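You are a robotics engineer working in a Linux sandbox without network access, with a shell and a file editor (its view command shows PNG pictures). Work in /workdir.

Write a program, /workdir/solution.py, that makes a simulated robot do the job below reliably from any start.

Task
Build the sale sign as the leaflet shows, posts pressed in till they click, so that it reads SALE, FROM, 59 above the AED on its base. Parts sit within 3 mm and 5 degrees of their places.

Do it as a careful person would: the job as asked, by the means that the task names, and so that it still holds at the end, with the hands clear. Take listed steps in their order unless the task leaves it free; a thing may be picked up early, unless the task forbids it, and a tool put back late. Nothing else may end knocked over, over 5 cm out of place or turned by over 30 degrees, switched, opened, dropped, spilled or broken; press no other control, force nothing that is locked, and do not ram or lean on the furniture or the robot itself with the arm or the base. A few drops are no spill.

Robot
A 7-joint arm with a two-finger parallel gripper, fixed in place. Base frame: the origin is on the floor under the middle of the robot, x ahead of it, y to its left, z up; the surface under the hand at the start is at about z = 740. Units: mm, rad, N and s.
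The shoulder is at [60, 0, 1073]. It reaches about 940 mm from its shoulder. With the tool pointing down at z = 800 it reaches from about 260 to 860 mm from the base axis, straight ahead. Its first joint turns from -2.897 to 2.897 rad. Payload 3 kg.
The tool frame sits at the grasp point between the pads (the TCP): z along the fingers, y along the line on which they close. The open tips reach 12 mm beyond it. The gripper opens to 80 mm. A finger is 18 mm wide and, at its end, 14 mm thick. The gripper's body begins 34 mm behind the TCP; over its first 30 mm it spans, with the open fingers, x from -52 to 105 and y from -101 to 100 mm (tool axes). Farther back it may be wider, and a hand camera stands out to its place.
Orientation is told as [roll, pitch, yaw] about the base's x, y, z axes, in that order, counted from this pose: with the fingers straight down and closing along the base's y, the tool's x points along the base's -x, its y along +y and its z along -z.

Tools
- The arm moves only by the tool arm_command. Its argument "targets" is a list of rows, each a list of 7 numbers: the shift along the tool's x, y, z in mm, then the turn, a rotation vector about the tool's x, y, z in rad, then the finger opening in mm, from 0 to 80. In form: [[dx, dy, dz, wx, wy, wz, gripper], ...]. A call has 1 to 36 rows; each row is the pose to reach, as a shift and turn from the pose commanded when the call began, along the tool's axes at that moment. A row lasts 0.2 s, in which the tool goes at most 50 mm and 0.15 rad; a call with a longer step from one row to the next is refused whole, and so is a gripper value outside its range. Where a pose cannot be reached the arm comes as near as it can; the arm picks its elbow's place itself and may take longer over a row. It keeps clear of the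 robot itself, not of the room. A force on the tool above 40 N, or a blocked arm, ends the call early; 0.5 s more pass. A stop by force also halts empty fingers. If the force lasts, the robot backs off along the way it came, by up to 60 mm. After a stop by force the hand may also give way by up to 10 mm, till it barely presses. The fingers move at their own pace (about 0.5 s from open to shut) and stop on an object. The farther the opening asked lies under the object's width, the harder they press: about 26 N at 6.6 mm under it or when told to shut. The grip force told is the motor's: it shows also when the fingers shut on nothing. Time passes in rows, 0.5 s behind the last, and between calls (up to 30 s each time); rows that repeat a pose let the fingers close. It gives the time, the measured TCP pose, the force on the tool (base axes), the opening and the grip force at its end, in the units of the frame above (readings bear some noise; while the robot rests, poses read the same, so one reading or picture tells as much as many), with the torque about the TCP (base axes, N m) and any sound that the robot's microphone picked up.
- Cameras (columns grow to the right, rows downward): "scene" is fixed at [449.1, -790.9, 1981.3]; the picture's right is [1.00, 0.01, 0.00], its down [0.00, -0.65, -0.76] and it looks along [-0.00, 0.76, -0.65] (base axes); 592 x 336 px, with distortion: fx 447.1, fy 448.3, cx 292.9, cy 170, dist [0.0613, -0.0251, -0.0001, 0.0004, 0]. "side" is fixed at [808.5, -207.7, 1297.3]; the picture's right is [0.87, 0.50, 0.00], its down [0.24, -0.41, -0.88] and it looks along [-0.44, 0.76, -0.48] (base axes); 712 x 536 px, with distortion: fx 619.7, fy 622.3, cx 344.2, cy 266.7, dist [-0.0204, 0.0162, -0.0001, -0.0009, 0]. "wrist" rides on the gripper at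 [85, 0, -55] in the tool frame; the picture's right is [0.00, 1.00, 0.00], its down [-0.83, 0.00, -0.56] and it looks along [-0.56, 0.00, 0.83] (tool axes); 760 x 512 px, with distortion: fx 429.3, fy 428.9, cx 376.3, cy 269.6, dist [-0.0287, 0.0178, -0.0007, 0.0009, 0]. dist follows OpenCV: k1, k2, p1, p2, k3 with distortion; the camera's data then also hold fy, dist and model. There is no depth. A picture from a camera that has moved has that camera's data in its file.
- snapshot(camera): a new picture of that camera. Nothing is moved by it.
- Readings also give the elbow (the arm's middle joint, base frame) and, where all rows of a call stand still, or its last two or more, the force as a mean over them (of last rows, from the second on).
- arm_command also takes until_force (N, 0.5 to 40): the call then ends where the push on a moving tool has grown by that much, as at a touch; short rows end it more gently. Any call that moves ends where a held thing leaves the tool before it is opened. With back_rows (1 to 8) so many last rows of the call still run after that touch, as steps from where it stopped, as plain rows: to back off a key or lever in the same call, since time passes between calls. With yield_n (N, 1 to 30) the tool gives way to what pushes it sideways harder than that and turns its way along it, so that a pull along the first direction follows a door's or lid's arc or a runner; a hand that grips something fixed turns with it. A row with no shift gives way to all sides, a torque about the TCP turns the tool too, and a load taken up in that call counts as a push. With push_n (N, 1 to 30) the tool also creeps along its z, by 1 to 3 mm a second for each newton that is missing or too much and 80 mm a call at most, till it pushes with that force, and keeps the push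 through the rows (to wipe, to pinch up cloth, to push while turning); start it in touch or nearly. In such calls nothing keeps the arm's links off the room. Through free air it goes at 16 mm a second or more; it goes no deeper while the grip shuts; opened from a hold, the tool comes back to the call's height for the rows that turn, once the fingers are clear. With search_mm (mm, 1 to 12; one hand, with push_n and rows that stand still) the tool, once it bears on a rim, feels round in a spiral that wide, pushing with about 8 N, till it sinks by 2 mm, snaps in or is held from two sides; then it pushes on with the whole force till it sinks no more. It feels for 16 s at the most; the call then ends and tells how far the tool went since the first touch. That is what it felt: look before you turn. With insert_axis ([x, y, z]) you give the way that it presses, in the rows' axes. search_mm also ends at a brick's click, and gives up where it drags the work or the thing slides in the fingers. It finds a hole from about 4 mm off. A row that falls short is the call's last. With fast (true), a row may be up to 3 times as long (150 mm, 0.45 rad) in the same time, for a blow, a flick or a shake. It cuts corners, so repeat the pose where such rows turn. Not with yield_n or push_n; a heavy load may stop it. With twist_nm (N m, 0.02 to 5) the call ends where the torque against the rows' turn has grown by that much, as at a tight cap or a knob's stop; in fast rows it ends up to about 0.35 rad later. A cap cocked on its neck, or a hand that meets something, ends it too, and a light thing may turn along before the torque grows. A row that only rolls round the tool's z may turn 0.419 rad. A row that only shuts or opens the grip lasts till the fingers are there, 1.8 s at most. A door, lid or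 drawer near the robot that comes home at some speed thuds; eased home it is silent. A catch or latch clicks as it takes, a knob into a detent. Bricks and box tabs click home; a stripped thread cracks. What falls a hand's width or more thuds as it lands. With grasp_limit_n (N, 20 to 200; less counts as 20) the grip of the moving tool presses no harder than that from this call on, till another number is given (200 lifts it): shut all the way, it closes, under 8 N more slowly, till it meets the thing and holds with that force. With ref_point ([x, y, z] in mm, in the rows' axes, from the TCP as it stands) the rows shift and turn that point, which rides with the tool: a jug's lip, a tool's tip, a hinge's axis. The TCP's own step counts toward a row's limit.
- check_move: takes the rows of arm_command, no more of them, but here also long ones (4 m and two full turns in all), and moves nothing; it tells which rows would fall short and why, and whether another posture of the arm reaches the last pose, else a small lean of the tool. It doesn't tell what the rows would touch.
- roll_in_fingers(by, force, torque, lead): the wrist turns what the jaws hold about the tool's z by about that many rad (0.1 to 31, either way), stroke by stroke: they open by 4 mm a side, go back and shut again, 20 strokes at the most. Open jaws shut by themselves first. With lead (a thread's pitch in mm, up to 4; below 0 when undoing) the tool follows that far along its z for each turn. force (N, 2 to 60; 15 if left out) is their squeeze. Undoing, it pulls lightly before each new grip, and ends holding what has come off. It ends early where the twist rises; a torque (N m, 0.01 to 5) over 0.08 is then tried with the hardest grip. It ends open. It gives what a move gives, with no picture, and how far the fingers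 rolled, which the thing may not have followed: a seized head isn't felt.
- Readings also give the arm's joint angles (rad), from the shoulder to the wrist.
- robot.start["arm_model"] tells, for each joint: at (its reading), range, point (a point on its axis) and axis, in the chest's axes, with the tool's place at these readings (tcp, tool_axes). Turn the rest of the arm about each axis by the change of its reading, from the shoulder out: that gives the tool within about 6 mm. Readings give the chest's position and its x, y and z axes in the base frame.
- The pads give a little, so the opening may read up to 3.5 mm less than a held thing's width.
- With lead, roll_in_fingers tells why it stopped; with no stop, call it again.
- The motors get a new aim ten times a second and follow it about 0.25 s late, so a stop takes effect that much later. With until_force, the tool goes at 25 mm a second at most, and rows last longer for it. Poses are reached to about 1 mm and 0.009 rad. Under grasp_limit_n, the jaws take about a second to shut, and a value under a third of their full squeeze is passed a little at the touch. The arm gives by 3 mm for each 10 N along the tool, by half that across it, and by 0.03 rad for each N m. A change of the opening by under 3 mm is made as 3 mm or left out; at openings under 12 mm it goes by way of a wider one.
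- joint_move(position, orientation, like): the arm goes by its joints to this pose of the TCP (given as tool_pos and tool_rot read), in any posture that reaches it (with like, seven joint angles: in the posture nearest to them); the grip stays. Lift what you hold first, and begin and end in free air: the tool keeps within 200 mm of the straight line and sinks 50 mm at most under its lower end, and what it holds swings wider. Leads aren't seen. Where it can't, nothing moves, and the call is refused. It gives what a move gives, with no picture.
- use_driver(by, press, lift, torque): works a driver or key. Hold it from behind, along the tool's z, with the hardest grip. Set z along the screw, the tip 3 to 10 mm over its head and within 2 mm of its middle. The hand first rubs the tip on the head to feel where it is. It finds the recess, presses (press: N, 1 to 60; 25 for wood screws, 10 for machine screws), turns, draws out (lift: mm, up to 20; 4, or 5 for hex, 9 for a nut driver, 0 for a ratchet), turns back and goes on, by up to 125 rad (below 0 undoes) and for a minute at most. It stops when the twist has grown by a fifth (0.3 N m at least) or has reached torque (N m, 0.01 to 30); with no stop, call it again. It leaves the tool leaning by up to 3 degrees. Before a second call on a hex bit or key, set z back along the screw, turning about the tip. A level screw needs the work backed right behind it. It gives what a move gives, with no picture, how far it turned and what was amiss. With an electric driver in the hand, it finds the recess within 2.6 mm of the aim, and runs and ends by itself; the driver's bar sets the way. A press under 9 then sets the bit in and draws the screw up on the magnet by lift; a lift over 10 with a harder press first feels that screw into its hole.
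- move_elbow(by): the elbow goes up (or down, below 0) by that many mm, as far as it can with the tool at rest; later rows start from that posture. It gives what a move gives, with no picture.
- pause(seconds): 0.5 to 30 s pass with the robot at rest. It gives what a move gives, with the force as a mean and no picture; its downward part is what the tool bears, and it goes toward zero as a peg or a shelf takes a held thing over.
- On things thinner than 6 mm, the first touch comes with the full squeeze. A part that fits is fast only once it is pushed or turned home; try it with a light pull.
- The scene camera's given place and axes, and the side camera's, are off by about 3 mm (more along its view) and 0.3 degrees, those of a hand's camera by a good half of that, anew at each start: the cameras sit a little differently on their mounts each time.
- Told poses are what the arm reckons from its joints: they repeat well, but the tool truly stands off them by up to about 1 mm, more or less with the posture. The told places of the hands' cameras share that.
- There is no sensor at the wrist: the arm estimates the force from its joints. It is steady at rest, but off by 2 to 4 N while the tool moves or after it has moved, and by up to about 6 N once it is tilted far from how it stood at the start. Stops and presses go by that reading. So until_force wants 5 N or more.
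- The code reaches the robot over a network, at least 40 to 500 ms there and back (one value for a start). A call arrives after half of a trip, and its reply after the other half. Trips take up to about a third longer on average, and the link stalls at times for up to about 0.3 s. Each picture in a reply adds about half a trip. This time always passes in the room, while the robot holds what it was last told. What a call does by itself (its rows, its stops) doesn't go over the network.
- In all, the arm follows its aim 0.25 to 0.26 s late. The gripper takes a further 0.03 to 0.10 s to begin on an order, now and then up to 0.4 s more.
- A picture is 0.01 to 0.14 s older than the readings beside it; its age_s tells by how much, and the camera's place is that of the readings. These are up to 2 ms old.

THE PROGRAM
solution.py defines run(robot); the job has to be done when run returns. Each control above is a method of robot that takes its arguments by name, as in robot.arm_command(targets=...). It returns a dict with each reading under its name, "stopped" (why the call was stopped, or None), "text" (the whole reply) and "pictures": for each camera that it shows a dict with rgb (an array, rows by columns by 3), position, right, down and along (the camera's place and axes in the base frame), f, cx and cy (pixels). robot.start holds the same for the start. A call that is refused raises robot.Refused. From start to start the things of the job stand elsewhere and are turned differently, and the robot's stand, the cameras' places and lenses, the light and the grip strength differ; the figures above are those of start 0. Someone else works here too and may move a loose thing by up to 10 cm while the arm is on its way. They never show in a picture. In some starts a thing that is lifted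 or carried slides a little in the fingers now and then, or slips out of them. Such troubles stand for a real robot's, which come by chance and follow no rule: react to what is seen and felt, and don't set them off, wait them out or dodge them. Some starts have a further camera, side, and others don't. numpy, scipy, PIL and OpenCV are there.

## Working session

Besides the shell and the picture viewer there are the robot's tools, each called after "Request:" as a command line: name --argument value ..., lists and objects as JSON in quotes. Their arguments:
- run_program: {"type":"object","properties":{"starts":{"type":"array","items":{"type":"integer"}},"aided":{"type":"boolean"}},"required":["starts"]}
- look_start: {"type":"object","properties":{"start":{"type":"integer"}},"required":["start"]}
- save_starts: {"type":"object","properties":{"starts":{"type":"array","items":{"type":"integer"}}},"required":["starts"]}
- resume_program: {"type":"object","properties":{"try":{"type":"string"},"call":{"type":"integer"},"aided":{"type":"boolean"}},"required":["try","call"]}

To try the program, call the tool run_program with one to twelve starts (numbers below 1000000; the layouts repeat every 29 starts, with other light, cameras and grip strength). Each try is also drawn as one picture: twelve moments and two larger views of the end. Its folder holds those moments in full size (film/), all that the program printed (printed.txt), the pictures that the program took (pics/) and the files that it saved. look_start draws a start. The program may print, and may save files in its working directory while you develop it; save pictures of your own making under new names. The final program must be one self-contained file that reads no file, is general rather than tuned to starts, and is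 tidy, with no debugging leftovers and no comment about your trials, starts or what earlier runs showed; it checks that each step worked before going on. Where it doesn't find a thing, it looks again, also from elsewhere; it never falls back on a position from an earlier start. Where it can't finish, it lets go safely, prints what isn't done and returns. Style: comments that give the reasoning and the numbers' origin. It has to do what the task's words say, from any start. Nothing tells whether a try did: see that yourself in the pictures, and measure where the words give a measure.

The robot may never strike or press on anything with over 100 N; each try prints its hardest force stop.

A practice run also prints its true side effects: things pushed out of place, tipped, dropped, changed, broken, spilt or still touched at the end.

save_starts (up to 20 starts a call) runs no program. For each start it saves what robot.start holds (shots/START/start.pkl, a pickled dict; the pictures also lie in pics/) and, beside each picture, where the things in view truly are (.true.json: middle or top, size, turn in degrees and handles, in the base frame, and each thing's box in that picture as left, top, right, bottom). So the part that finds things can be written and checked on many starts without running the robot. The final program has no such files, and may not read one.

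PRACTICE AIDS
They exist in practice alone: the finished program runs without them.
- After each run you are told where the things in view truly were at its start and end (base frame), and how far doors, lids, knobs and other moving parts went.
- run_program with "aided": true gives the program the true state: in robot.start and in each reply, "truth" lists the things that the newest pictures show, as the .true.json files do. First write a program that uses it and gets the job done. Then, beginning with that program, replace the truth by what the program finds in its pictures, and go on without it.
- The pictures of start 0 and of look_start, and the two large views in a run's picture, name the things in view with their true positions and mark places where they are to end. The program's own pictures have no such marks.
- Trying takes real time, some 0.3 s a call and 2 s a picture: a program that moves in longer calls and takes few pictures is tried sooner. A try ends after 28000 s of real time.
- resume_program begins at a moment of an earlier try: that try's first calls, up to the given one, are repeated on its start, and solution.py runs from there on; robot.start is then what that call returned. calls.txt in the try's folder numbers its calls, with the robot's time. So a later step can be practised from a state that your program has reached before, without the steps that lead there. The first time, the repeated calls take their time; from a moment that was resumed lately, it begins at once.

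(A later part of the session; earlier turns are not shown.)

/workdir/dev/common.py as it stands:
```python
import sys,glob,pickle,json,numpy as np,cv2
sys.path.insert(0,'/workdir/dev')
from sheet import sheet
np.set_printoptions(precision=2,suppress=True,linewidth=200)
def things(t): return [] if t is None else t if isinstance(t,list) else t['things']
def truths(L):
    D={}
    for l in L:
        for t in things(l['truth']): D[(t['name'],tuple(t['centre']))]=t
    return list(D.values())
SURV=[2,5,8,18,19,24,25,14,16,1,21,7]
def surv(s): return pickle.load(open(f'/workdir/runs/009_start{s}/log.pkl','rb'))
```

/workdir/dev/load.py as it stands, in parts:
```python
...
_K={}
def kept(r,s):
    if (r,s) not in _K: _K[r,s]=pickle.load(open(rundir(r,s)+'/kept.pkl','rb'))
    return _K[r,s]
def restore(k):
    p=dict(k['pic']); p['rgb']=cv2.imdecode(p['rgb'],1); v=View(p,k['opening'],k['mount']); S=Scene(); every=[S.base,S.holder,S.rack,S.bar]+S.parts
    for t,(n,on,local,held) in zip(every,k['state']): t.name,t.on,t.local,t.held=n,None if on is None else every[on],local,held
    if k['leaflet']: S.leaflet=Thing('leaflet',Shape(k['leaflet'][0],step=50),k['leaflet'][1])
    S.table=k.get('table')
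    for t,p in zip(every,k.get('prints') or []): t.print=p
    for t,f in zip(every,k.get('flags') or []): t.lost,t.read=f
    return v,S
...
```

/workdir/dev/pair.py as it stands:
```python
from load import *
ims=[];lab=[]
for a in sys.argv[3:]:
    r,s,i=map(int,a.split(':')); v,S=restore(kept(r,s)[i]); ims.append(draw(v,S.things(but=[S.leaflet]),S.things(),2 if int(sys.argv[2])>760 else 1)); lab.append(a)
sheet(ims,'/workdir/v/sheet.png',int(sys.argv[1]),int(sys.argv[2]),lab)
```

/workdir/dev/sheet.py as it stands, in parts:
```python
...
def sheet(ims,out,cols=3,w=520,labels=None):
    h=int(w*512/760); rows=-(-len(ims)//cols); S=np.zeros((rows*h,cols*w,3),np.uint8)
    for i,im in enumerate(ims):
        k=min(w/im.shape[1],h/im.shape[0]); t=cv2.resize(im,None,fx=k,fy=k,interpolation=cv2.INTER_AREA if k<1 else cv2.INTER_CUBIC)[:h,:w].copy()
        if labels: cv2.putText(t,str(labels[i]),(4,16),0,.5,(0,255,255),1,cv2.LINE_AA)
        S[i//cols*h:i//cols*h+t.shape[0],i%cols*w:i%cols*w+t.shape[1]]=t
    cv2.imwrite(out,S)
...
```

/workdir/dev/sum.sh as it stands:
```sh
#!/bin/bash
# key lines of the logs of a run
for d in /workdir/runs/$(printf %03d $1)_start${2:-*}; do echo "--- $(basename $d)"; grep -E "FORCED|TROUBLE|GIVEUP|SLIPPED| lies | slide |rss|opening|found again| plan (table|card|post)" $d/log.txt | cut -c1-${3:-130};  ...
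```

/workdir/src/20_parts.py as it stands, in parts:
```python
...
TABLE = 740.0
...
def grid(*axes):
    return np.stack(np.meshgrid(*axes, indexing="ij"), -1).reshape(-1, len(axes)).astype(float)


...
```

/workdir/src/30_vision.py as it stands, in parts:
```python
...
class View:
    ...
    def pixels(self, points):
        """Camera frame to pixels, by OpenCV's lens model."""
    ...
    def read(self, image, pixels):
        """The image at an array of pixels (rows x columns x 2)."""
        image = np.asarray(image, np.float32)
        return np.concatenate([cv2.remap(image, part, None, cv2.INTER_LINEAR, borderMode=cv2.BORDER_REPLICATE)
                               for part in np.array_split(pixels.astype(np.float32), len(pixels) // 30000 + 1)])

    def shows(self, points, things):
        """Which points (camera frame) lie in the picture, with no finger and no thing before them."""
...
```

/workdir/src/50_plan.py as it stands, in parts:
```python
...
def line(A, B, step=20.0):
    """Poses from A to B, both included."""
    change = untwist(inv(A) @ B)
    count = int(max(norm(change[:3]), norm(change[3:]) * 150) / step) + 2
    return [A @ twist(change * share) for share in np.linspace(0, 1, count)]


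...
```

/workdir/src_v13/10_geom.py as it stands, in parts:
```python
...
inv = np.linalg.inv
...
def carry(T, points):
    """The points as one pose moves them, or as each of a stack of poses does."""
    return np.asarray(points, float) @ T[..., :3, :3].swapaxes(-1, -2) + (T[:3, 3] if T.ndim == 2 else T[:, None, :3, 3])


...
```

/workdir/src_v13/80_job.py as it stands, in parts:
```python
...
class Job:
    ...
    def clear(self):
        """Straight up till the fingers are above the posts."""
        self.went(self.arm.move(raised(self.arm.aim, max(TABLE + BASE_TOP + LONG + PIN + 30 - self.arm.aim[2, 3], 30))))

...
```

```bash
cd /workdir/dev; ./sum.sh 23 13 150; ./sum.sh 23 21 150 | head -30; ./sum.sh 23 18 170;  ./sum.sh 23 24
```

```text
--- 023_start13
  180 #38 slide card rack [-28.0 -70.0 0.00] 38 [0.00 0.00 -1.00]
  212 #40 found again card rack [2.20 0.28 0.00]
  225 #43 SLIPPED
  247 #46 FORCED DROP 0.45 [457.8 538.5 1057.2]
  247 #46 TROUBLE the 9 slipped out of the fingers
  280 #52 lies None True [0.00 -1.00 0.00] [557.9 592.0 741.5]
  280 #52 plan card rack 3.79 [0.00 -11.7 69.5] [0.00 1.00 0.00] [-108.0 -62.5 8.00] [0.84 0.55 0.00]
  374 #65 lies None False [0.00 0.08 1.00] [219.7 687.1 798.3]
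  374 #65 plan card rack 2.77 [0.00 0.00 85.0] [0.00 0.00 -1.00] [-108.0 -62.5 8.00] [0.00 0.00 -1.00]
  463 #77 lies card rack True [0.00 0.00 1.00] [222.9 689.6 797.6]
  579 #98 FORCED DROP 0.48 [454.4 446.6 1034.2]
  579 #98 TROUBLE the SALE slipped out of the fingers
  612 #104 lies None True [-0.18 -0.98 0.01] [464.0 512.2 755.7]
  612 #104 plan card rack 5.57 [-65.0 -10.1 25.0] [0.39 0.92 -0.00] [-133.0 -62.5 84.0] [0.77 0.50 -0.39]
  767 #119 lies None True [-0.00 -1.00 0.01] [240.1 709.5 763.9]
  767 #119 plan card rack 0.49 [0.00 -1.50 25.0] [0.00 1.00 0.00] [-133.0 -62.5 84.0] [0.83 0.56 0.00]
  862 #132 lies None False [-1.00 0.07 0.00] [221.3 687.4 824.5]
  862 #132 plan card rack 0.56 [-63.8 0.00 39.0] [0.70 0.00 -0.72] [21.6 -62.5 8.00] [0.39 -0.58 -0.72]
  877 #134 TROUBLE the SALE is not where it was
  920 #141 lies None False [-1.00 0.07 0.00] [221.3 687.4 823.9]
  920 #141 plan card rack 0.56 [-63.8 0.00 39.0] [0.70 0.00 -0.72] [21.6 -62.5 8.00] [0.39 -0.58 -0.72]
 1025 #156 lies None False [-0.00 0.30 0.95] [305.1 586.3 774.2]
 1025 #156 plan table 4.66 [0.00 3.59 42.3] [0.00 -0.20 -0.98] [518.0 474.0 0.00] [-0.14 -0.14 -0.98]
 1034 #157 TROUBLE the SALE is not where it was
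 1072 #164 lies None True [-0.01 0.27 0.96] [304.4 586.0 773.8]
 1144 #177 slide top bar [0.00 -126.0 0.00] 0 [0.00 0.64 -0.76]
 1195 #183 lies None True [0.00 0.00 1.00] [733.6 394.7 748.0]
 1216 #186 FORCED DROP 0.26 [669.0 429.8 894.1]
 1216 #186 TROUBLE the top bar slipped out of the fingers
 1247 #192 lies None True [0.00 0.00 1.00] [713.7 471.2 748.0]
 1247 #192 slide top bar [18.0 -72.0 0.00] 0 [0.00 0.30 -0.96]
 1294 #198 lies None True [0.00 0.00 1.00] [732.3 400.1 748.0]
 1331 #205 slide card rack [18.6 53.8 0.00] 38 [0.00 0.00 -1.00]
 1342 #206 TROUBLE the card rack is not where it was
 1351 #208 found again card rack [56.9 -32.7 0.00]
 1351 #208 slide card rack [-29.9 88.1 0.00] 38 [0.00 0.00 -1.00]
 1358 #209 TROUBLE the card rack is not where it was
 1365 #210 found again card rack [-0.02 -0.57 0.00]
 1365 #210 slide card rack [-29.9 88.6 0.00] 38 [0.00 0.00 -1.00]
 1373 #211 TROUBLE the card rack is not where it was
 1380 #212 found again card rack [0.15 0.14 0.00]
 1380 #212 slide card rack [-30.0 88.5 0.00] 38 [0.00 0.00 -1.00]
 1388 #213 TROUBLE the card rack is not where it was
 1395 #214 found again card rack [-0.33 0.29 0.00]
 1395 #214 slide card rack [-29.7 88.2 0.00] 38 [0.00 0.00 -1.00]
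 1403 #215 TROUBLE the card rack is not where it was
 1410 #216 found again card rack [0.12 -0.20 0.00]
 1410 #216 slide card rack [-29.8 88.4 0.00] 38 [0.00 0.00 -1.00]
 1418 #217 TROUBLE the card rack is not where it was
 1418 #217 GIVEUP the card rack is not where it was
 1425 #218 rss 394
--- 023_start21
  175 #28 FORCED DROP 0.59 [511.9 608.7 1038.3]
  175 #28 TROUBLE the 5 slipped out of the fingers
  209 #34 lies None False [-0.04 0.92 0.39] [463.1 656.2 762.3]
  209 #34 plan table 3.14 [0.00 7.50 89.0] [0.00 -1.00 0.00] [324.0 354.0 1.50] [0.00 0.00 -1.00]
  290 #44 lies None False [0.00 1.00 0.00] [373.3 353.3 741.5]
  290 #44 plan table 2.73 [0.00 11.7 50.0] [0.00 -1.00 0.00] [324.0 354.0 1.50] [0.00 0.00 -1.00]
  360 #54 lies None False [0.00 1.00 0.00] [373.3 353.2 741.5]
  360 #54 plan table 2.70 [0.00 11.7 50.0] [0.00 -1.00 0.00] [324.0 354.0 1.50] [0.00 0.00 -1.00]
  422 #64 lies None False [0.00 1.00 0.00] [373.8 353.1 741.5]
  422 #64 plan table 2.70 [0.00 11.7 50.0] [0.00 -1.00 0.00] [324.0 354.0 1.50] [0.00 0.00 -1.00]
  481 #74 lies None False [0.00 1.00 0.00] [375.0 354.2 741.5]
  481 #74 plan table 2.68 [0.00 11.7 50.0] [0.00 -1.00 0.00] [324.0 354.0 1.50] [0.00 0.00 -1.00]
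  542 #84 lies None False [0.00 1.00 0.00] [373.9 353.7 741.5]
  542 #84 plan table 2.69 [0.00 11.7 50.0] [0.00 -1.00 0.00] [324.0 354.0 1.50] [0.00 0.00 -1.00]
  603 #94 lies None False [0.00 1.00 0.00] [374.1 353.3 741.5]
  603 #94 plan table 2.69 [0.00 11.7 50.0] [0.00 -1.00 0.00] [324.0 354.0 1.50] [0.00 0.00 -1.00]
  664 #104 lies None False [0.00 1.00 0.00] [374.2 353.9 741.5]
  664 #104 plan table 2.69 [0.00 11.7 50.0] [0.00 -1.00 0.00] [324.0 354.0 1.50] [0.00 0.00 -1.00]
  726 #114 lies None False [0.00 1.00 0.00] [373.3 353.8 741.5]
  726 #114 plan table 2.70 [0.00 11.7 50.0] [0.00 -1.00 0.00] [324.0 354.0 1.50] [0.00 0.00 -1.00]
  788 #124 lies None False [0.00 1.00 0.00] [373.7 353.2 741.5]
  788 #124 plan table 2.70 [0.00 11.7 50.0] [0.00 -1.00 0.00] [324.0 354.0 1.50] [0.00 0.00 -1.00]
  815 #127 TROUBLE the 5 slipped out of the fingers
  849 #133 lies None False [0.00 1.00 0.00] [373.9 353.0 741.5]
  849 #133 plan table 2.70 [0.00 11.7 50.0] [0.00 -1.00 0.00] [324.0 354.0 1.50] [0.00 0.00 -1.00]
  910 #143 lies None False [0.00 1.00 0.00] [374.7 353.0 741.5]
  910 #143 plan table 2.69 [0.00 11.7 50.0] [0.00 -1.00 0.00] [324.0 354.0 1.50] [0.00 0.00 -1.00]
  971 #153 lies None False [0.00 1.00 0.00] [374.1 353.4 741.5]
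  971 #153 plan table 2.69 [0.00 11.7 50.0] [0.00 -1.00 0.00] [324.0 354.0 1.50] [0.00 0.00 -1.00]
--- 023_start18
  252 #54 FORCED DROP 0.35 [680.8 175.9 920.5]
  252 #54 TROUBLE the FROM slipped out of the fingers
  283 #60 lies None False [0.10 0.94 0.33] [691.9 188.6 756.6]
  283 #60 plan table 5.34 [-21.7 9.42 21.1] [0.00 -0.99 -0.11] [494.0 -10.0 1.50] [0.00 0.11 -0.99]
  376 #71 lies None False [0.00 1.00 0.00] [495.0 -35.7 741.5]
  376 #71 plan card rack 2.70 [0.00 11.7 20.0] [0.00 -1.00 0.00] [-88.0 -62.5 84.0] [1.00 0.05 0.00]
  471 #84 lies None True [1.00 0.03 -0.00] [584.1 418.3 823.6]
  471 #84 plan card rack 1.75 [63.8 0.00 29.0] [-0.70 -0.00 -0.72] [-64.8 -62.5 8.00] [0.03 -0.70 -0.72]
  496 #88 TROUBLE a move ended early (the arm was blocked; the commanded pose is now the measured one)
  499 #89 found again card rack [0.32 -0.23 0.00]
  505 #89 TROUBLE a move ended early (the arm was blocked; the commanded pose is now the measured one)
  509 #90 found again card rack [0.13 -0.03 0.00]
  514 #90 TROUBLE a move ended early (the arm was blocked; the commanded pose is now the measured one)
  515 #90 TROUBLE a move ended early (the arm was blocked (hand on something outside); the commanded pose is now the measured one)
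  519 #91 found again card rack [0.06 0.01 0.00]
  525 #91 TROUBLE a move ended early (the arm was blocked; the commanded pose is now the measured one)
  529 #92 found again card rack [-0.41 0.08 0.00]
  535 #92 GIVEUP the arm keeps meeting something
  573 #95 rss 315
--- 023_start24
   53 #10 slide top bar [18.0 -108.0 0.00] 0 [0.12 0.21 -0.97]
   76 #11 found again top bar [0.18 1.59 0.00]
  227 #35 slide card rack [-42.0 -56.0 0.00] 38 [0.00 0.00 -1.00]
  256 #37 found again card rack [1.31 0.05 0.00]
  367 #56 FORCED DROP 0.57 [421.5 584.5 1074.8]
  367 #56 TROUBLE the SALE slipped out of the fingers
  399 #62 lies None False [0.00 1.00 0.00] [595.4 574.0 741.5]
  399 #62 GIVEUP the SALE cannot be brought within reach
  422 #63 rss 278
```

View /workdir/runs/023_start13/film.png

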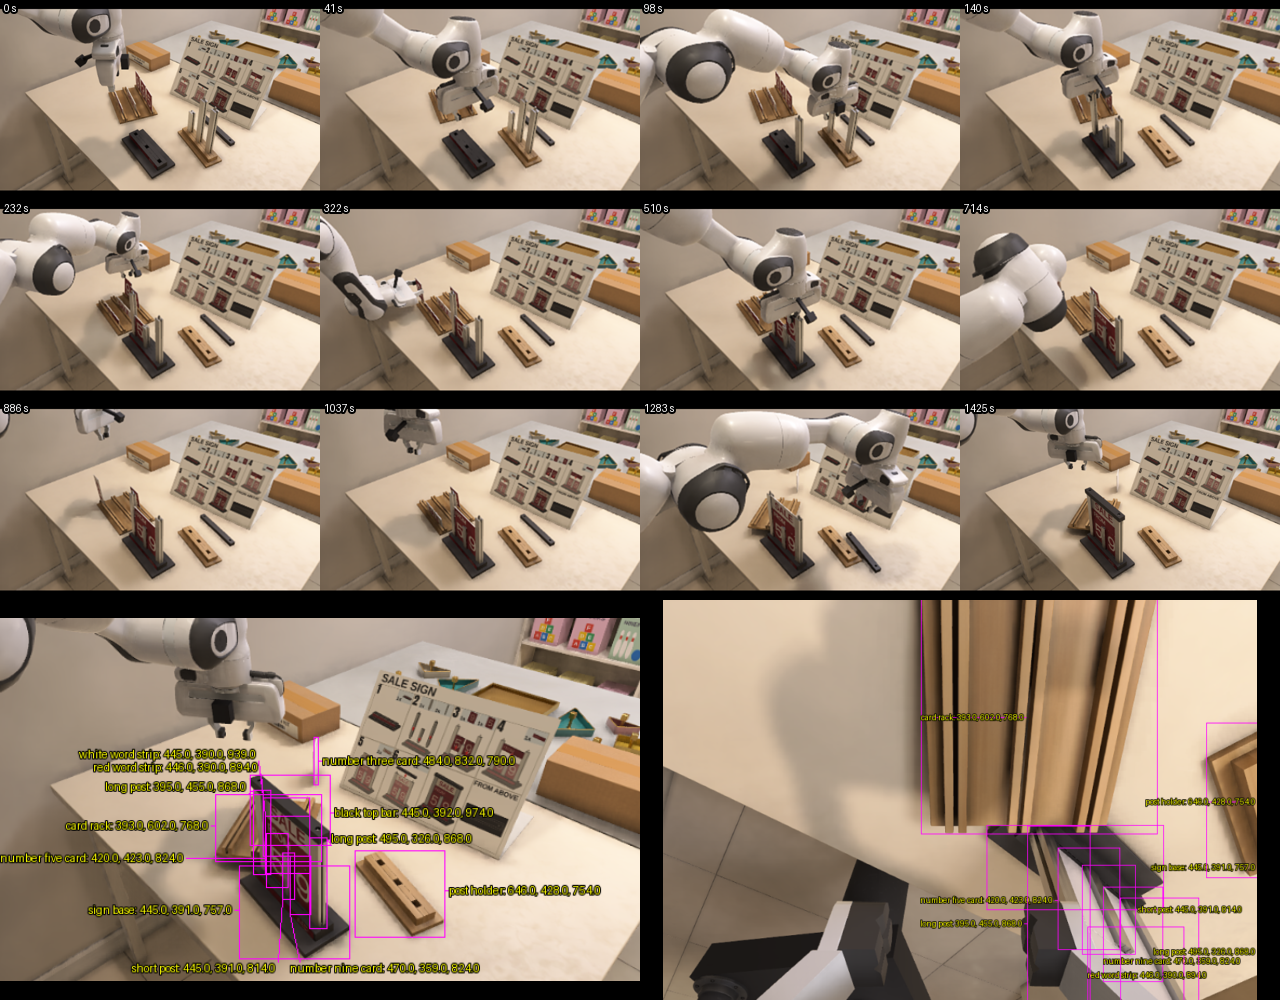

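```bash
cd /workdir/dev && awk '$1>=1070 && $1<=1215' ../runs/023_start13/log.txt | grep -v -E "cand|held" | cut -c1-170; python pair.py 3 460 23:13:165 23:13:167 23:13:168 23:13:169 23:13:174 23:13:178
```

```text
 1072 #164 orient (0.51 0.00 0.18 0.35)
 1072 #164 lies None True [-0.01 0.27 0.96] [304.4 586.0 773.8]
 1072 #164 plan base 0.73 [-15.0 0.00 43.0] [0.00 0.00 -1.00] [0.00 0.00 174.0] [0.00 0.00 -1.00]
 1073 #164 way 2 (977 1131) [0.78 -0.01 0.01 1.90 0.00 1.40 0.00]
 1076 #165 check base 0.68 [-0.50 0.21 0.00 0.00 0.00 -3.05]
 1076 #165 way 2 (1181 881) [0.72 0.64 0.49 1.97 -0.92 0.52 -3.42]
 1087 #166 check SALE 0.47 [-0.64 0.01 0.00 -0.00 -0.00 -1.16]
 1091 #167 grasp off [-0.19 -0.88 -0.23 0.18 0.78 1.53] 3.10
 1093 #168 load 0.54 [0.10 0.32 0.18 0.00 1.91 0.00] 0.51
 1093 #168 way 2 (926 1149) [0.81 0.08 0.01 2.10 -0.00 0.97 1.78]
 1110 #169 load 0.61 [0.04 0.32 -0.26 0.00 251.4 0.00] 25.06
 1110 #169 way 2 (1050 1099) [1.94 0.24 -1.11 2.05 -0.03 1.04 1.81]
 1118 #170 load 0.71 [0.05 0.32 -0.25 0.00 -0.19 0.00] 0.42
 1118 #170 check base 0.40 [-1.33 -2.77 0.00 0.00 0.00 14.9]
 1118 #170 off [0.51 3.73 7.77 -5.29 1.42 -19.1]
 1120 #171 check base 0.77 [-0.38 -2.08 0.00 0.00 0.00 29.6]
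 1120 #171 off [0.15 2.33 3.39 2.17 -2.46 -30.0]
 1121 #172 check base 0.82 [0.29 -0.08 0.00 0.00 0.00 0.86]
 1121 #172 off [0.09 0.50 2.26 3.12 -2.16 1.82]
 1123 #173 load 0.72 [-0.99 0.32 -2.94 0.00 -47.2 0.00] 7.75
 1124 #173 way 2 (1049 1045) [1.20 0.10 -0.33 2.09 -0.20 1.02 1.89]
 1129 #174 load 0.63 [0.39 0.32 -0.10 0.00 2.39 0.00] 0.62
 1129 #174 check base 0.73 [0.26 -0.01 0.00 0.00 0.00 -0.61]
 1129 #174 off [-1.31 1.42 8.23 -5.03 3.77 3.07]
 1131 #175 check base 0.76 [-0.08 0.15 0.00 0.00 0.00 -0.80]
 1131 #175 off [0.40 -0.35 2.48 3.38 -1.26 -4.48]
 1133 #176 load 0.61 [0.16 0.32 0.02 0.00 0.67 0.00] 0.38
 1137 #176 down [0.00 0.00] True 3.50 0.00
 1140 #176 way 2 (1021 1092) [0.96 -0.70 -0.09 2.75 -0.17 0.81 0.33]
 1144 #177 check base 0.61 [-0.27 1.69 0.00 0.00 0.00 -0.17]
 1144 #177 seated SALE (0.97 0)
 1144 #177 == top bar
 1144 #177 slide top bar [0.00 -126.0 0.00] 0 [0.00 0.64 -0.76]
 1146 #177 way 2 (1093 814) [0.38 1.28 0.32 0.86 0.48 0.76 1.69]
 1162 #177 slid [753.3 364.5 771.5] [-0.90 4.40 9.80] 0.00
 1163 #177 search top bar [734.9 394.9 748.0]
 1164 #177 way 2 (797 1099) [0.54 0.68 -0.02 0.97 0.01 1.64 -0.00]
 1169 #178 way 2 (1100 1052) [0.50 0.90 0.01 0.74 -0.15 1.54 -1.32]
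 1173 #179 way 2 (1053 1052) [0.57 0.90 -0.01 0.74 0.15 1.54 1.32]
 1179 #180 found 3 0.76 [734.3 394.6 748.5] (([732.0 394.0 748.0] 0))
 1179 #180 way 2 (1052 937) [0.55 1.05 -0.04 0.75 0.03 1.49 -0.01]
 1185 #181 way 2 (938 937) [0.54 0.96 -0.00 0.93 -0.15 1.30 -1.25]
 1189 #182 way 2 (936 937) [0.52 0.96 -0.01 0.92 0.15 1.30 1.24]
 1195 #183 found 3 0.92 [733.7 394.8 747.7] (([732.0 394.0 748.0] 0))
 1195 #183 lies None True [0.00 0.00 1.00] [733.6 394.7 748.0]
 1195 #183 plan base 1.41 [-50.0 0.00 15.0] [0.00 0.00 -1.00] [0.00 0.00 226.0] [0.00 0.00 -1.00]
 1199 #183 way 2 (937 795) [0.29 1.17 0.31 0.97 -0.33 1.05 -1.49]
 1205 #184 check top bar 0.75 [0.07 0.35 0.00 0.00 0.00 0.44]
 1208 #185 grasp off [0.94 0.96 -0.09 0.83 -2.28 -1.64] 21.60
 1211 #186 load 0.64 [-0.22 0.32 -0.45 0.00 -3.44 0.00] 1.04
 1211 #186 way 2 (790 1059) [0.88 0.10 0.00 2.11 0.00 0.93 1.79]
 1215 #186   !! (heard: thud)
```

View /workdir/v/sheet.png

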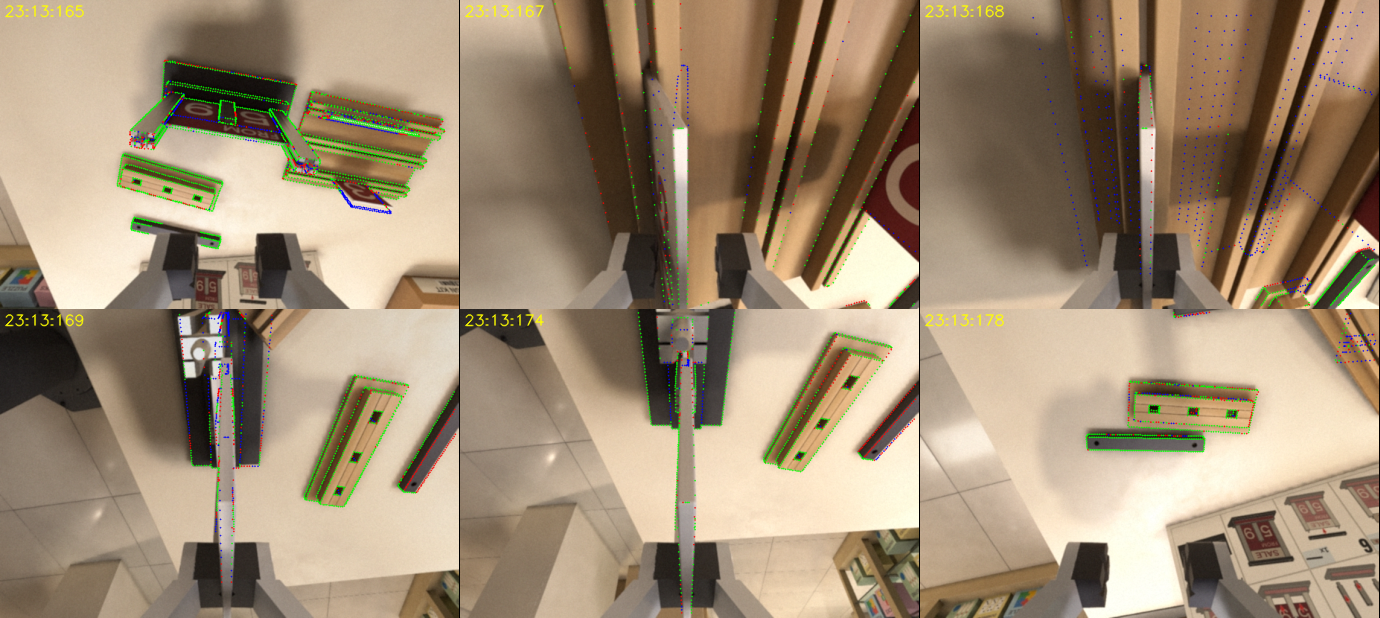

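```bash
cd /workdir/dev && awk '$1>=920 && $1<=1000' ../runs/023_start13/log.txt | grep -v -E "cand|held" | cut -c1-170; echo; awk '$1>=470 && $1<=515' ../runs/023_start18/log.txt | grep -v -E "cand|held" | cut -c1-220; echo; grep -B7 -A3 "passed its limit" ../runs/023_start{27,14,16}/log.txt -h | grep -v -E "cand|held" | cut -c1-200;  python pair.py 3 460 23:13:141 23:13:144 23:13:146 23:13:148 23:13:153 23:13:156 23:18:86 23:18:88 23:18:89 23:24:57 23:24:62 23:21:44
```

```text
  920 #141 orient (0.00 0.00 0.00 0.00)
  920 #141 lies None False [-1.00 0.07 0.00] [221.3 687.4 823.9]
  920 #141 plan card rack 0.56 [-63.8 0.00 39.0] [0.70 0.00 -0.72] [21.6 -62.5 8.00] [0.39 -0.58 -0.72]
  920 #141 way 2 (1036 965) [1.15 0.35 0.04 1.84 -0.02 1.09 0.01]
  927 #142 check card rack 0.91 [0.62 -0.41 0.00 0.00 0.00 -0.27]
  927 #142 way 2 (966 928) [1.17 0.49 0.12 1.90 1.29 0.52 -2.02]
  933 #143 check SALE 0.42 [-0.00 -1.45 0.24 -21.9 0.00 0.00]
  937 #144 grasp off [-0.77 0.91 -0.17 -2.54 -3.35 -5.51] 2.80
  939 #145 load 0.86 [0.03 0.32 -0.02 0.00 -0.11 -0.00] 0.32
  939 #145 way 2 (923 916) [1.40 1.12 0.03 0.99 -0.52 1.66 -0.62]
  949 #146 load 1.00 [0.16 0.32 -0.08 0.00 0.65 0.00] 0.42
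  949 #146 off [-0.72 0.67 10.6 -1.23 3.86 -0.59]
  952 #147 down [0.00 0.00] True 14.36 0.00
  956 #147 down [0.00 1.50] True 14.27 0.00
  959 #147 down [0.00 -1.50] True 14.42 0.00
  962 #147 down [0.00 3.00] True 14.46 0.00
  966 #147 down [0.00 -3.00] True 14.18 0.00
  969 #147 down [0.00 4.50] True 14.43 0.00
  973 #147 down [0.00 -4.50] True 14.36 0.00
  974 #147 way 2 (817 816) [1.40 1.12 0.03 0.99 -0.52 1.66 -0.62]
  977 #148 load 1.00 [0.29 0.32 -0.15 -0.00 1.20 -0.00] 0.59
  977 #148 off [-1.22 0.95 10.5 4.90 -0.54 -0.21]
  980 #149 down [0.00 0.00] True 13.63 0.00
  984 #149 down [0.00 1.50] True 0.17 0.00
  986 #149 search SALE [297.7 583.0 773.0]
  986 #149 way 2 (841 1099) [1.18 0.10 0.00 1.84 -0.00 1.35 0.00]
  992 #150 way 2 (1100 1099) [1.12 0.20 -0.00 1.73 -0.15 1.24 -1.32]
  996 #151 way 2 (1100 1099) [1.25 0.20 0.01 1.73 0.15 1.24 1.32]

  471 #84 orient (-0.26 0.00 0.81 0.00)
  471 #84 lies None True [1.00 0.03 -0.00] [584.1 418.3 823.6]
  471 #84 plan card rack 1.75 [63.8 0.00 29.0] [-0.70 -0.00 -0.72] [-64.8 -62.5 8.00] [0.03 -0.70 -0.72]
  475 #84 way 2 (1027 965) [0.58 0.40 0.05 1.78 -0.02 1.11 0.01]
  480 #85 check card rack 0.86 [0.46 -0.12 0.00 0.00 0.00 1.96]
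  480 #85 way 2 (965 927) [0.48 0.45 0.08 1.93 1.18 0.73 -1.97]
  486 #86 check FROM 0.89 [0.00 0.83 0.78 0.35 -0.00 -0.00]
  489 #87 grasp off [-0.33 -1.07 -0.31 4.51 0.65 -1.85] 2.70
  491 #88 load 0.82 [0.33 0.31 -0.17 -0.00 1.60 -0.00] 0.68
  491 #88 way 2 (921 906) [0.84 1.21 0.03 0.85 -0.53 1.69 -0.66]
  496 #88   !! (the wrist leant on something, up to 40 N stopped: the arm was blocked; the commanded pose is now the measured one)
  496 #88 TROUBLE a move ended early (the arm was blocked; the commanded pose is now the measured one)
  496 #88 way 2 (904 1127) [0.49 0.15 0.00 1.70 -0.00 1.43 0.00]
  499 #89 locate card rack 0.60
  499 #89 found again card rack [0.32 -0.23 0.00]
  499 #89 way 2 (1126 806) [0.84 1.21 0.03 0.84 -0.53 1.69 -0.66]
  505 #89   !! (the wrist leant on something, up to 26 N stopped: the arm was blocked; the commanded pose is now the measured one)
  505 #89 TROUBLE a move ended early (the arm was blocked; the commanded pose is now the measured one)
  505 #89 way 2 (811 1127) [0.49 0.15 0.00 1.70 -0.00 1.43 0.00]
  509 #90 locate card rack 0.62
  509 #90 found again card rack [0.13 -0.03 0.00]
  509 #90 way 2 (1126 806) [0.84 1.21 0.03 0.84 -0.53 1.69 -0.66]
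  514 #90   !! (the wrist leant on something, up to 28 N stopped: the arm was blocked; the commanded pose is now the measured one)
  514 #90 TROUBLE a move ended early (the arm was blocked; the commanded pose is now the measured one)
  514 #90 way 2 (812 1127) [0.49 0.15 0.00 1.70 -0.00 1.43 0.00]
  515 #90   !! (the wrist leant on something, up to 40 N stopped: the arm was blocked (hand on something outside); the commanded pose is now the measured one)
  515 #90 TROUBLE a move ended early (the arm was blocked (hand on something outside); the commanded pose is now the measured one)
  515 #90 way 2 (811 1127) [0.49 0.15 0.00 1.70 -0.00 1.43 0.00]

  930 #125 orient (0.94 0.00 0.53 0.00)
  930 #125 lies None True [0.00 -1.00 0.00] [342.7 615.6 741.5]
  930 #125 plan card rack 2.41 [0.00 -11.7 25.0] [0.00 1.00 0.00] [-133.0 -62.5 84.0] [0.80 0.60 0.00]
  939 #125 way 2 (931 1041) [1.67 0.54 -0.02 1.35 0.01 1.40 -0.01]
  943 #126 check card rack 0.90 [-1.00 0.95 0.00 0.00 0.00 0.12]
  943 #126 way 2 (1040 893) [1.83 1.03 -0.84 1.61 0.92 0.94 -3.28]
  955 #127 check SALE 0.92 [0.70 0.00 0.19 0.00 0.70 0.00]
  961 #128   !! (stopped in row 1: the force on the tool passed its limit at 40 N (the readings are from after the stop); the commanded pose is now the measured one)
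  961 #128 grasp off [-0.84 -0.15 -1.18 -0.37 1.34 -3.57] 51.30
  964 #128 SLIPPED
  968 #128 down [0.00 0.00] True -0.02 0
--
 1150 #149 check card rack 0.96 [-0.32 -0.21 0.00 0.00 0.00 1.33]
 1150 #149 way 2 (964 927) [1.74 0.45 -0.16 1.96 1.51 0.51 -1.91]
 1156 #150 check SALE 0.72 [0.00 -0.62 1.11 -4.90 -0.00 0.00]
 1161 #151 grasp off [-0.30 0.84 0.11 2.04 1.96 0.54] 2.80
 1163 #152 load 0.76 [0.40 -0.15 -0.21 -0.00 2.07 0.00] 0.76
 1163 #152 way 2 (923 816) [1.74 0.60 -0.21 2.00 1.83 0.54 0.86]
 1168 #152   !! (stopped: the force on the tool passed its limit at 45 N (the readings are from after the stop); the commanded pose is now the measured one)
 1168 #152 TROUBLE a move ended early (the force on the tool passed its limit at 45 N (the readings are from after the stop); the commanded pose is now the measured one)
 1168 #152 way 2 (900 1127) [1.45 0.08 0.00 1.80 -0.00 1.41 0.00]
 1172 #153 locate card rack 0.76
 1172 #153 found again card rack [0.39 -0.88 0.00]
--
  978 #135 check card rack 0.94 [-0.29 -0.04 0.00 0.00 0.00 0.10]
  978 #135 way 2 (965 927) [1.52 0.56 -0.15 1.79 1.41 0.55 -1.90]
  985 #136 check SALE 0.74 [0.00 0.36 1.75 10.1 0.00 -0.00]
  990 #137 grasp off [-0.37 -0.40 -0.72 0.10 0.69 -1.74] 2.80
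  992 #138 load 0.82 [0.18 0.34 -0.09 -0.00 0.60 0.00] 0.44
  992 #138 way 2 (922 816) [1.52 0.72 -0.22 1.81 1.62 0.62 1.00]
  997 #138   !! (stopped: the force on the tool passed its limit at 43 N (the readings are from after the stop); the commanded pose is now the measured one)
  997 #138 TROUBLE a move ended early (the force on the tool passed its limit at 43 N (the readings are from after the stop); the commanded pose is now the measured one)
  997 #138 way 2 (884 1127) [1.26 0.27 -0.00 1.54 0.00 1.48 -0.00]
 1001 #139 locate card rack 0.53
 1001 #139 found again card rack [0.10 -0.71 0.00]
--
  642 #92 found 3 0.83 [247.3 727.4 741.7] (([247.0 728.0 742.0] 90))
  642 #92 orient (0.00 0.00 0.00 0.00)
  642 #92 lies None False [0.00 1.00 0.00] [247.3 727.3 741.5]
  642 #92 plan table 2.04 [0.00 11.7 50.0] [0.00 -1.00 0.00] [194.6 462.6 1.50] [0.00 0.00 -1.00]
  651 #92 way 2 (931 843) [1.37 1.00 -0.08 1.24 0.08 0.90 -2.09]
  659 #93 check 9 0.60 [0.05 0.00 0.32 -0.00 -0.02 0.00]
  666 #94   !! (stopped in row 1: the force on the tool passed its limit at 40 N (the readings are from after the stop); the commanded pose is now the measured one)
  666 #94 opening 73.00
  667 #94 TROUBLE the fingers missed the 9
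  667 #94 search 9 [247.0 727.2 741.5]
```

View /workdir/v/sheet.png

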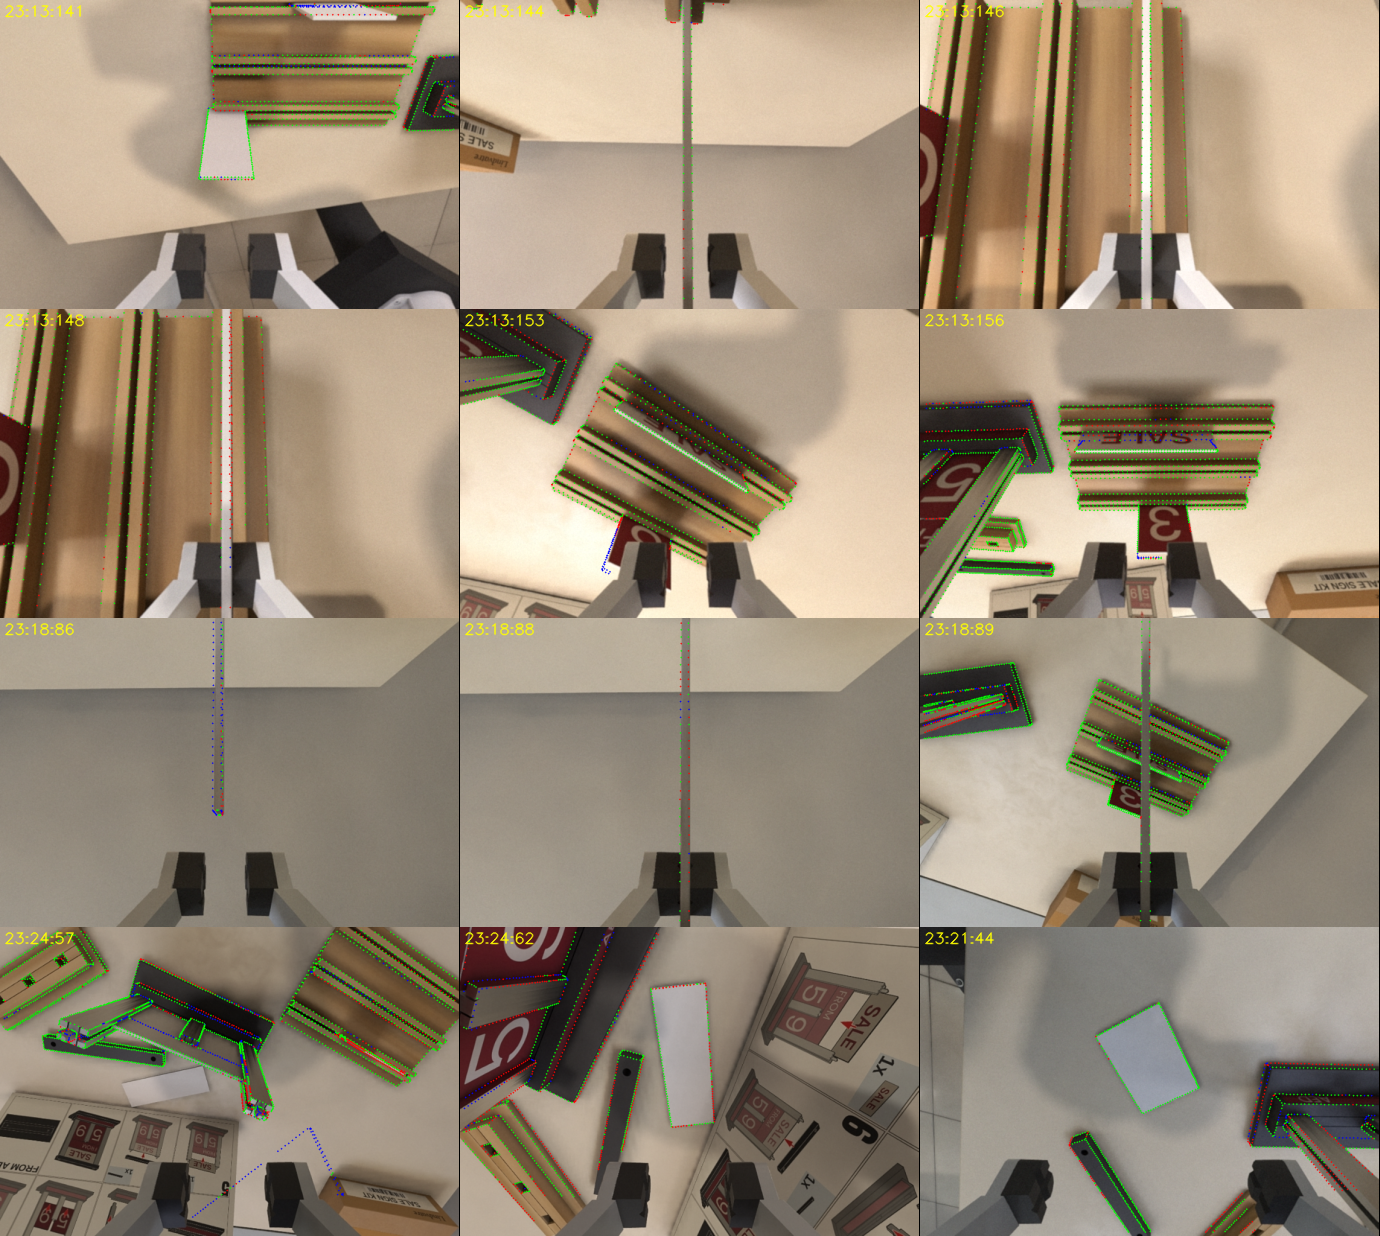

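```bash
cd /workdir/dev && ls ../shots | head -40 | tr '\n' ' '; ls ../shots/18 ../shots/18/pics 2>/dev/null; python - <<'EOF'
import cv2,glob,numpy as np
ims=[]
for s in (0,3,5,8,10,13,18,20,22,24,26,27):
    f=glob.glob(f'/workdir/shots/{s}/pics/*scene.png')
    if f:
        im=cv2.resize(cv2.imread(f[0]),(474,269)); cv2.putText(im,str(s),(5,20),0,.7,(0,255,255),2); ims.append(im)
cv2.imwrite('/workdir/v/sheet.png',np.vstack([np.hstack(ims[i:i+3]) for i in range(0,len(ims)//3*3,3)]))
EOF
```

```text
0 1 10 11 12 13 14 15 16 17 18 19 2 20 21 22 23 24 25 26 27 28 29 3 30 31 32 33 34 35 36 37 38 39 4 5 6 7 8 9 ../shots/18:
pics
start.pkl

../shots/18/pics:
000_scene.json
000_scene.png
000_scene.true.json
000_side.json
000_side.png
000_side.true.json
000_wrist.json
000_wrist.png
000_wrist.true.json
```

View /workdir/v/sheet.png

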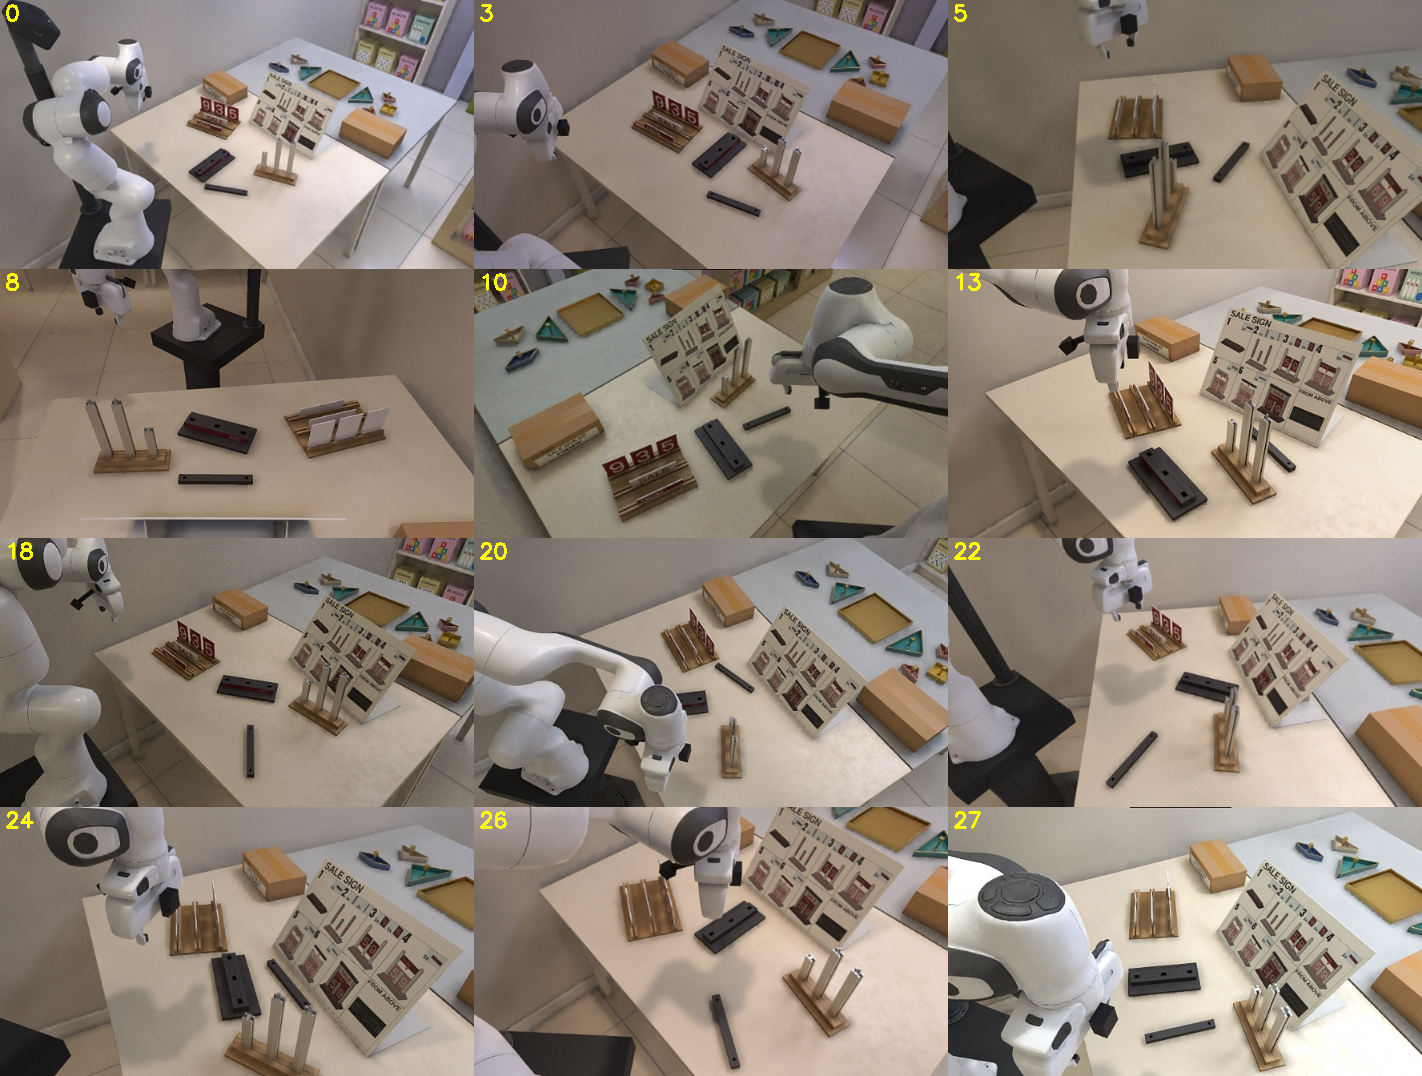

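```bash
cd /workdir/dev && cat > t_plan.py <<'EOF'
from load import *
import load
out=[]
X,Y=np.arange(-500,1400,4.),np.arange(-800,1400,4.)
for r,s in [(23,18),(23,13),(23,27),(20,0),(20,5),(22,22)]:
    K=kept(r,s); views=[restore(k)[0] for k in K[:6]]; S=restore(K[11])[1]; load._K.clear()
    P=grid(X,Y,[TABLE]); tot=np.zeros((len(P),3)); cnt=np.zeros(len(P))
    for v in views:
        p=carry(inv(v.told),P); seen=v.shows(p,[]); px=v.pixels(p).reshape(len(X),len(Y),2)
        tot+=seen[:,None]*v.read(v.image,px).reshape(-1,3); cnt+=seen
    im=(tot/np.maximum(cnt,1)[:,None]).reshape(len(X),len(Y),3)[::-1,::-1,::-1].astype(np.uint8).copy()
    def pt(p): return (int((Y[-1]-p[1])/4),int((X[-1]-p[0])/4))
    cv2.circle(im,pt((60,0)),4,(0,0,255),-1)
    c=carry(S.leaflet.T,grid(*S.leaflet.shape.hull[0].T)); cv2.line(im,pt(c[0]),pt(c[4]),(0,0,255),1)
    cv2.putText(im,str(s),(5,20),0,.7,(0,255,255),2); out.append(im)
cv2.imwrite('/workdir/v/sheet.png',np.vstack([np.hstack(out[:3]),np.hstack(out[3:])]))
EOF
python t_plan.py
```

```text
(no output)
```

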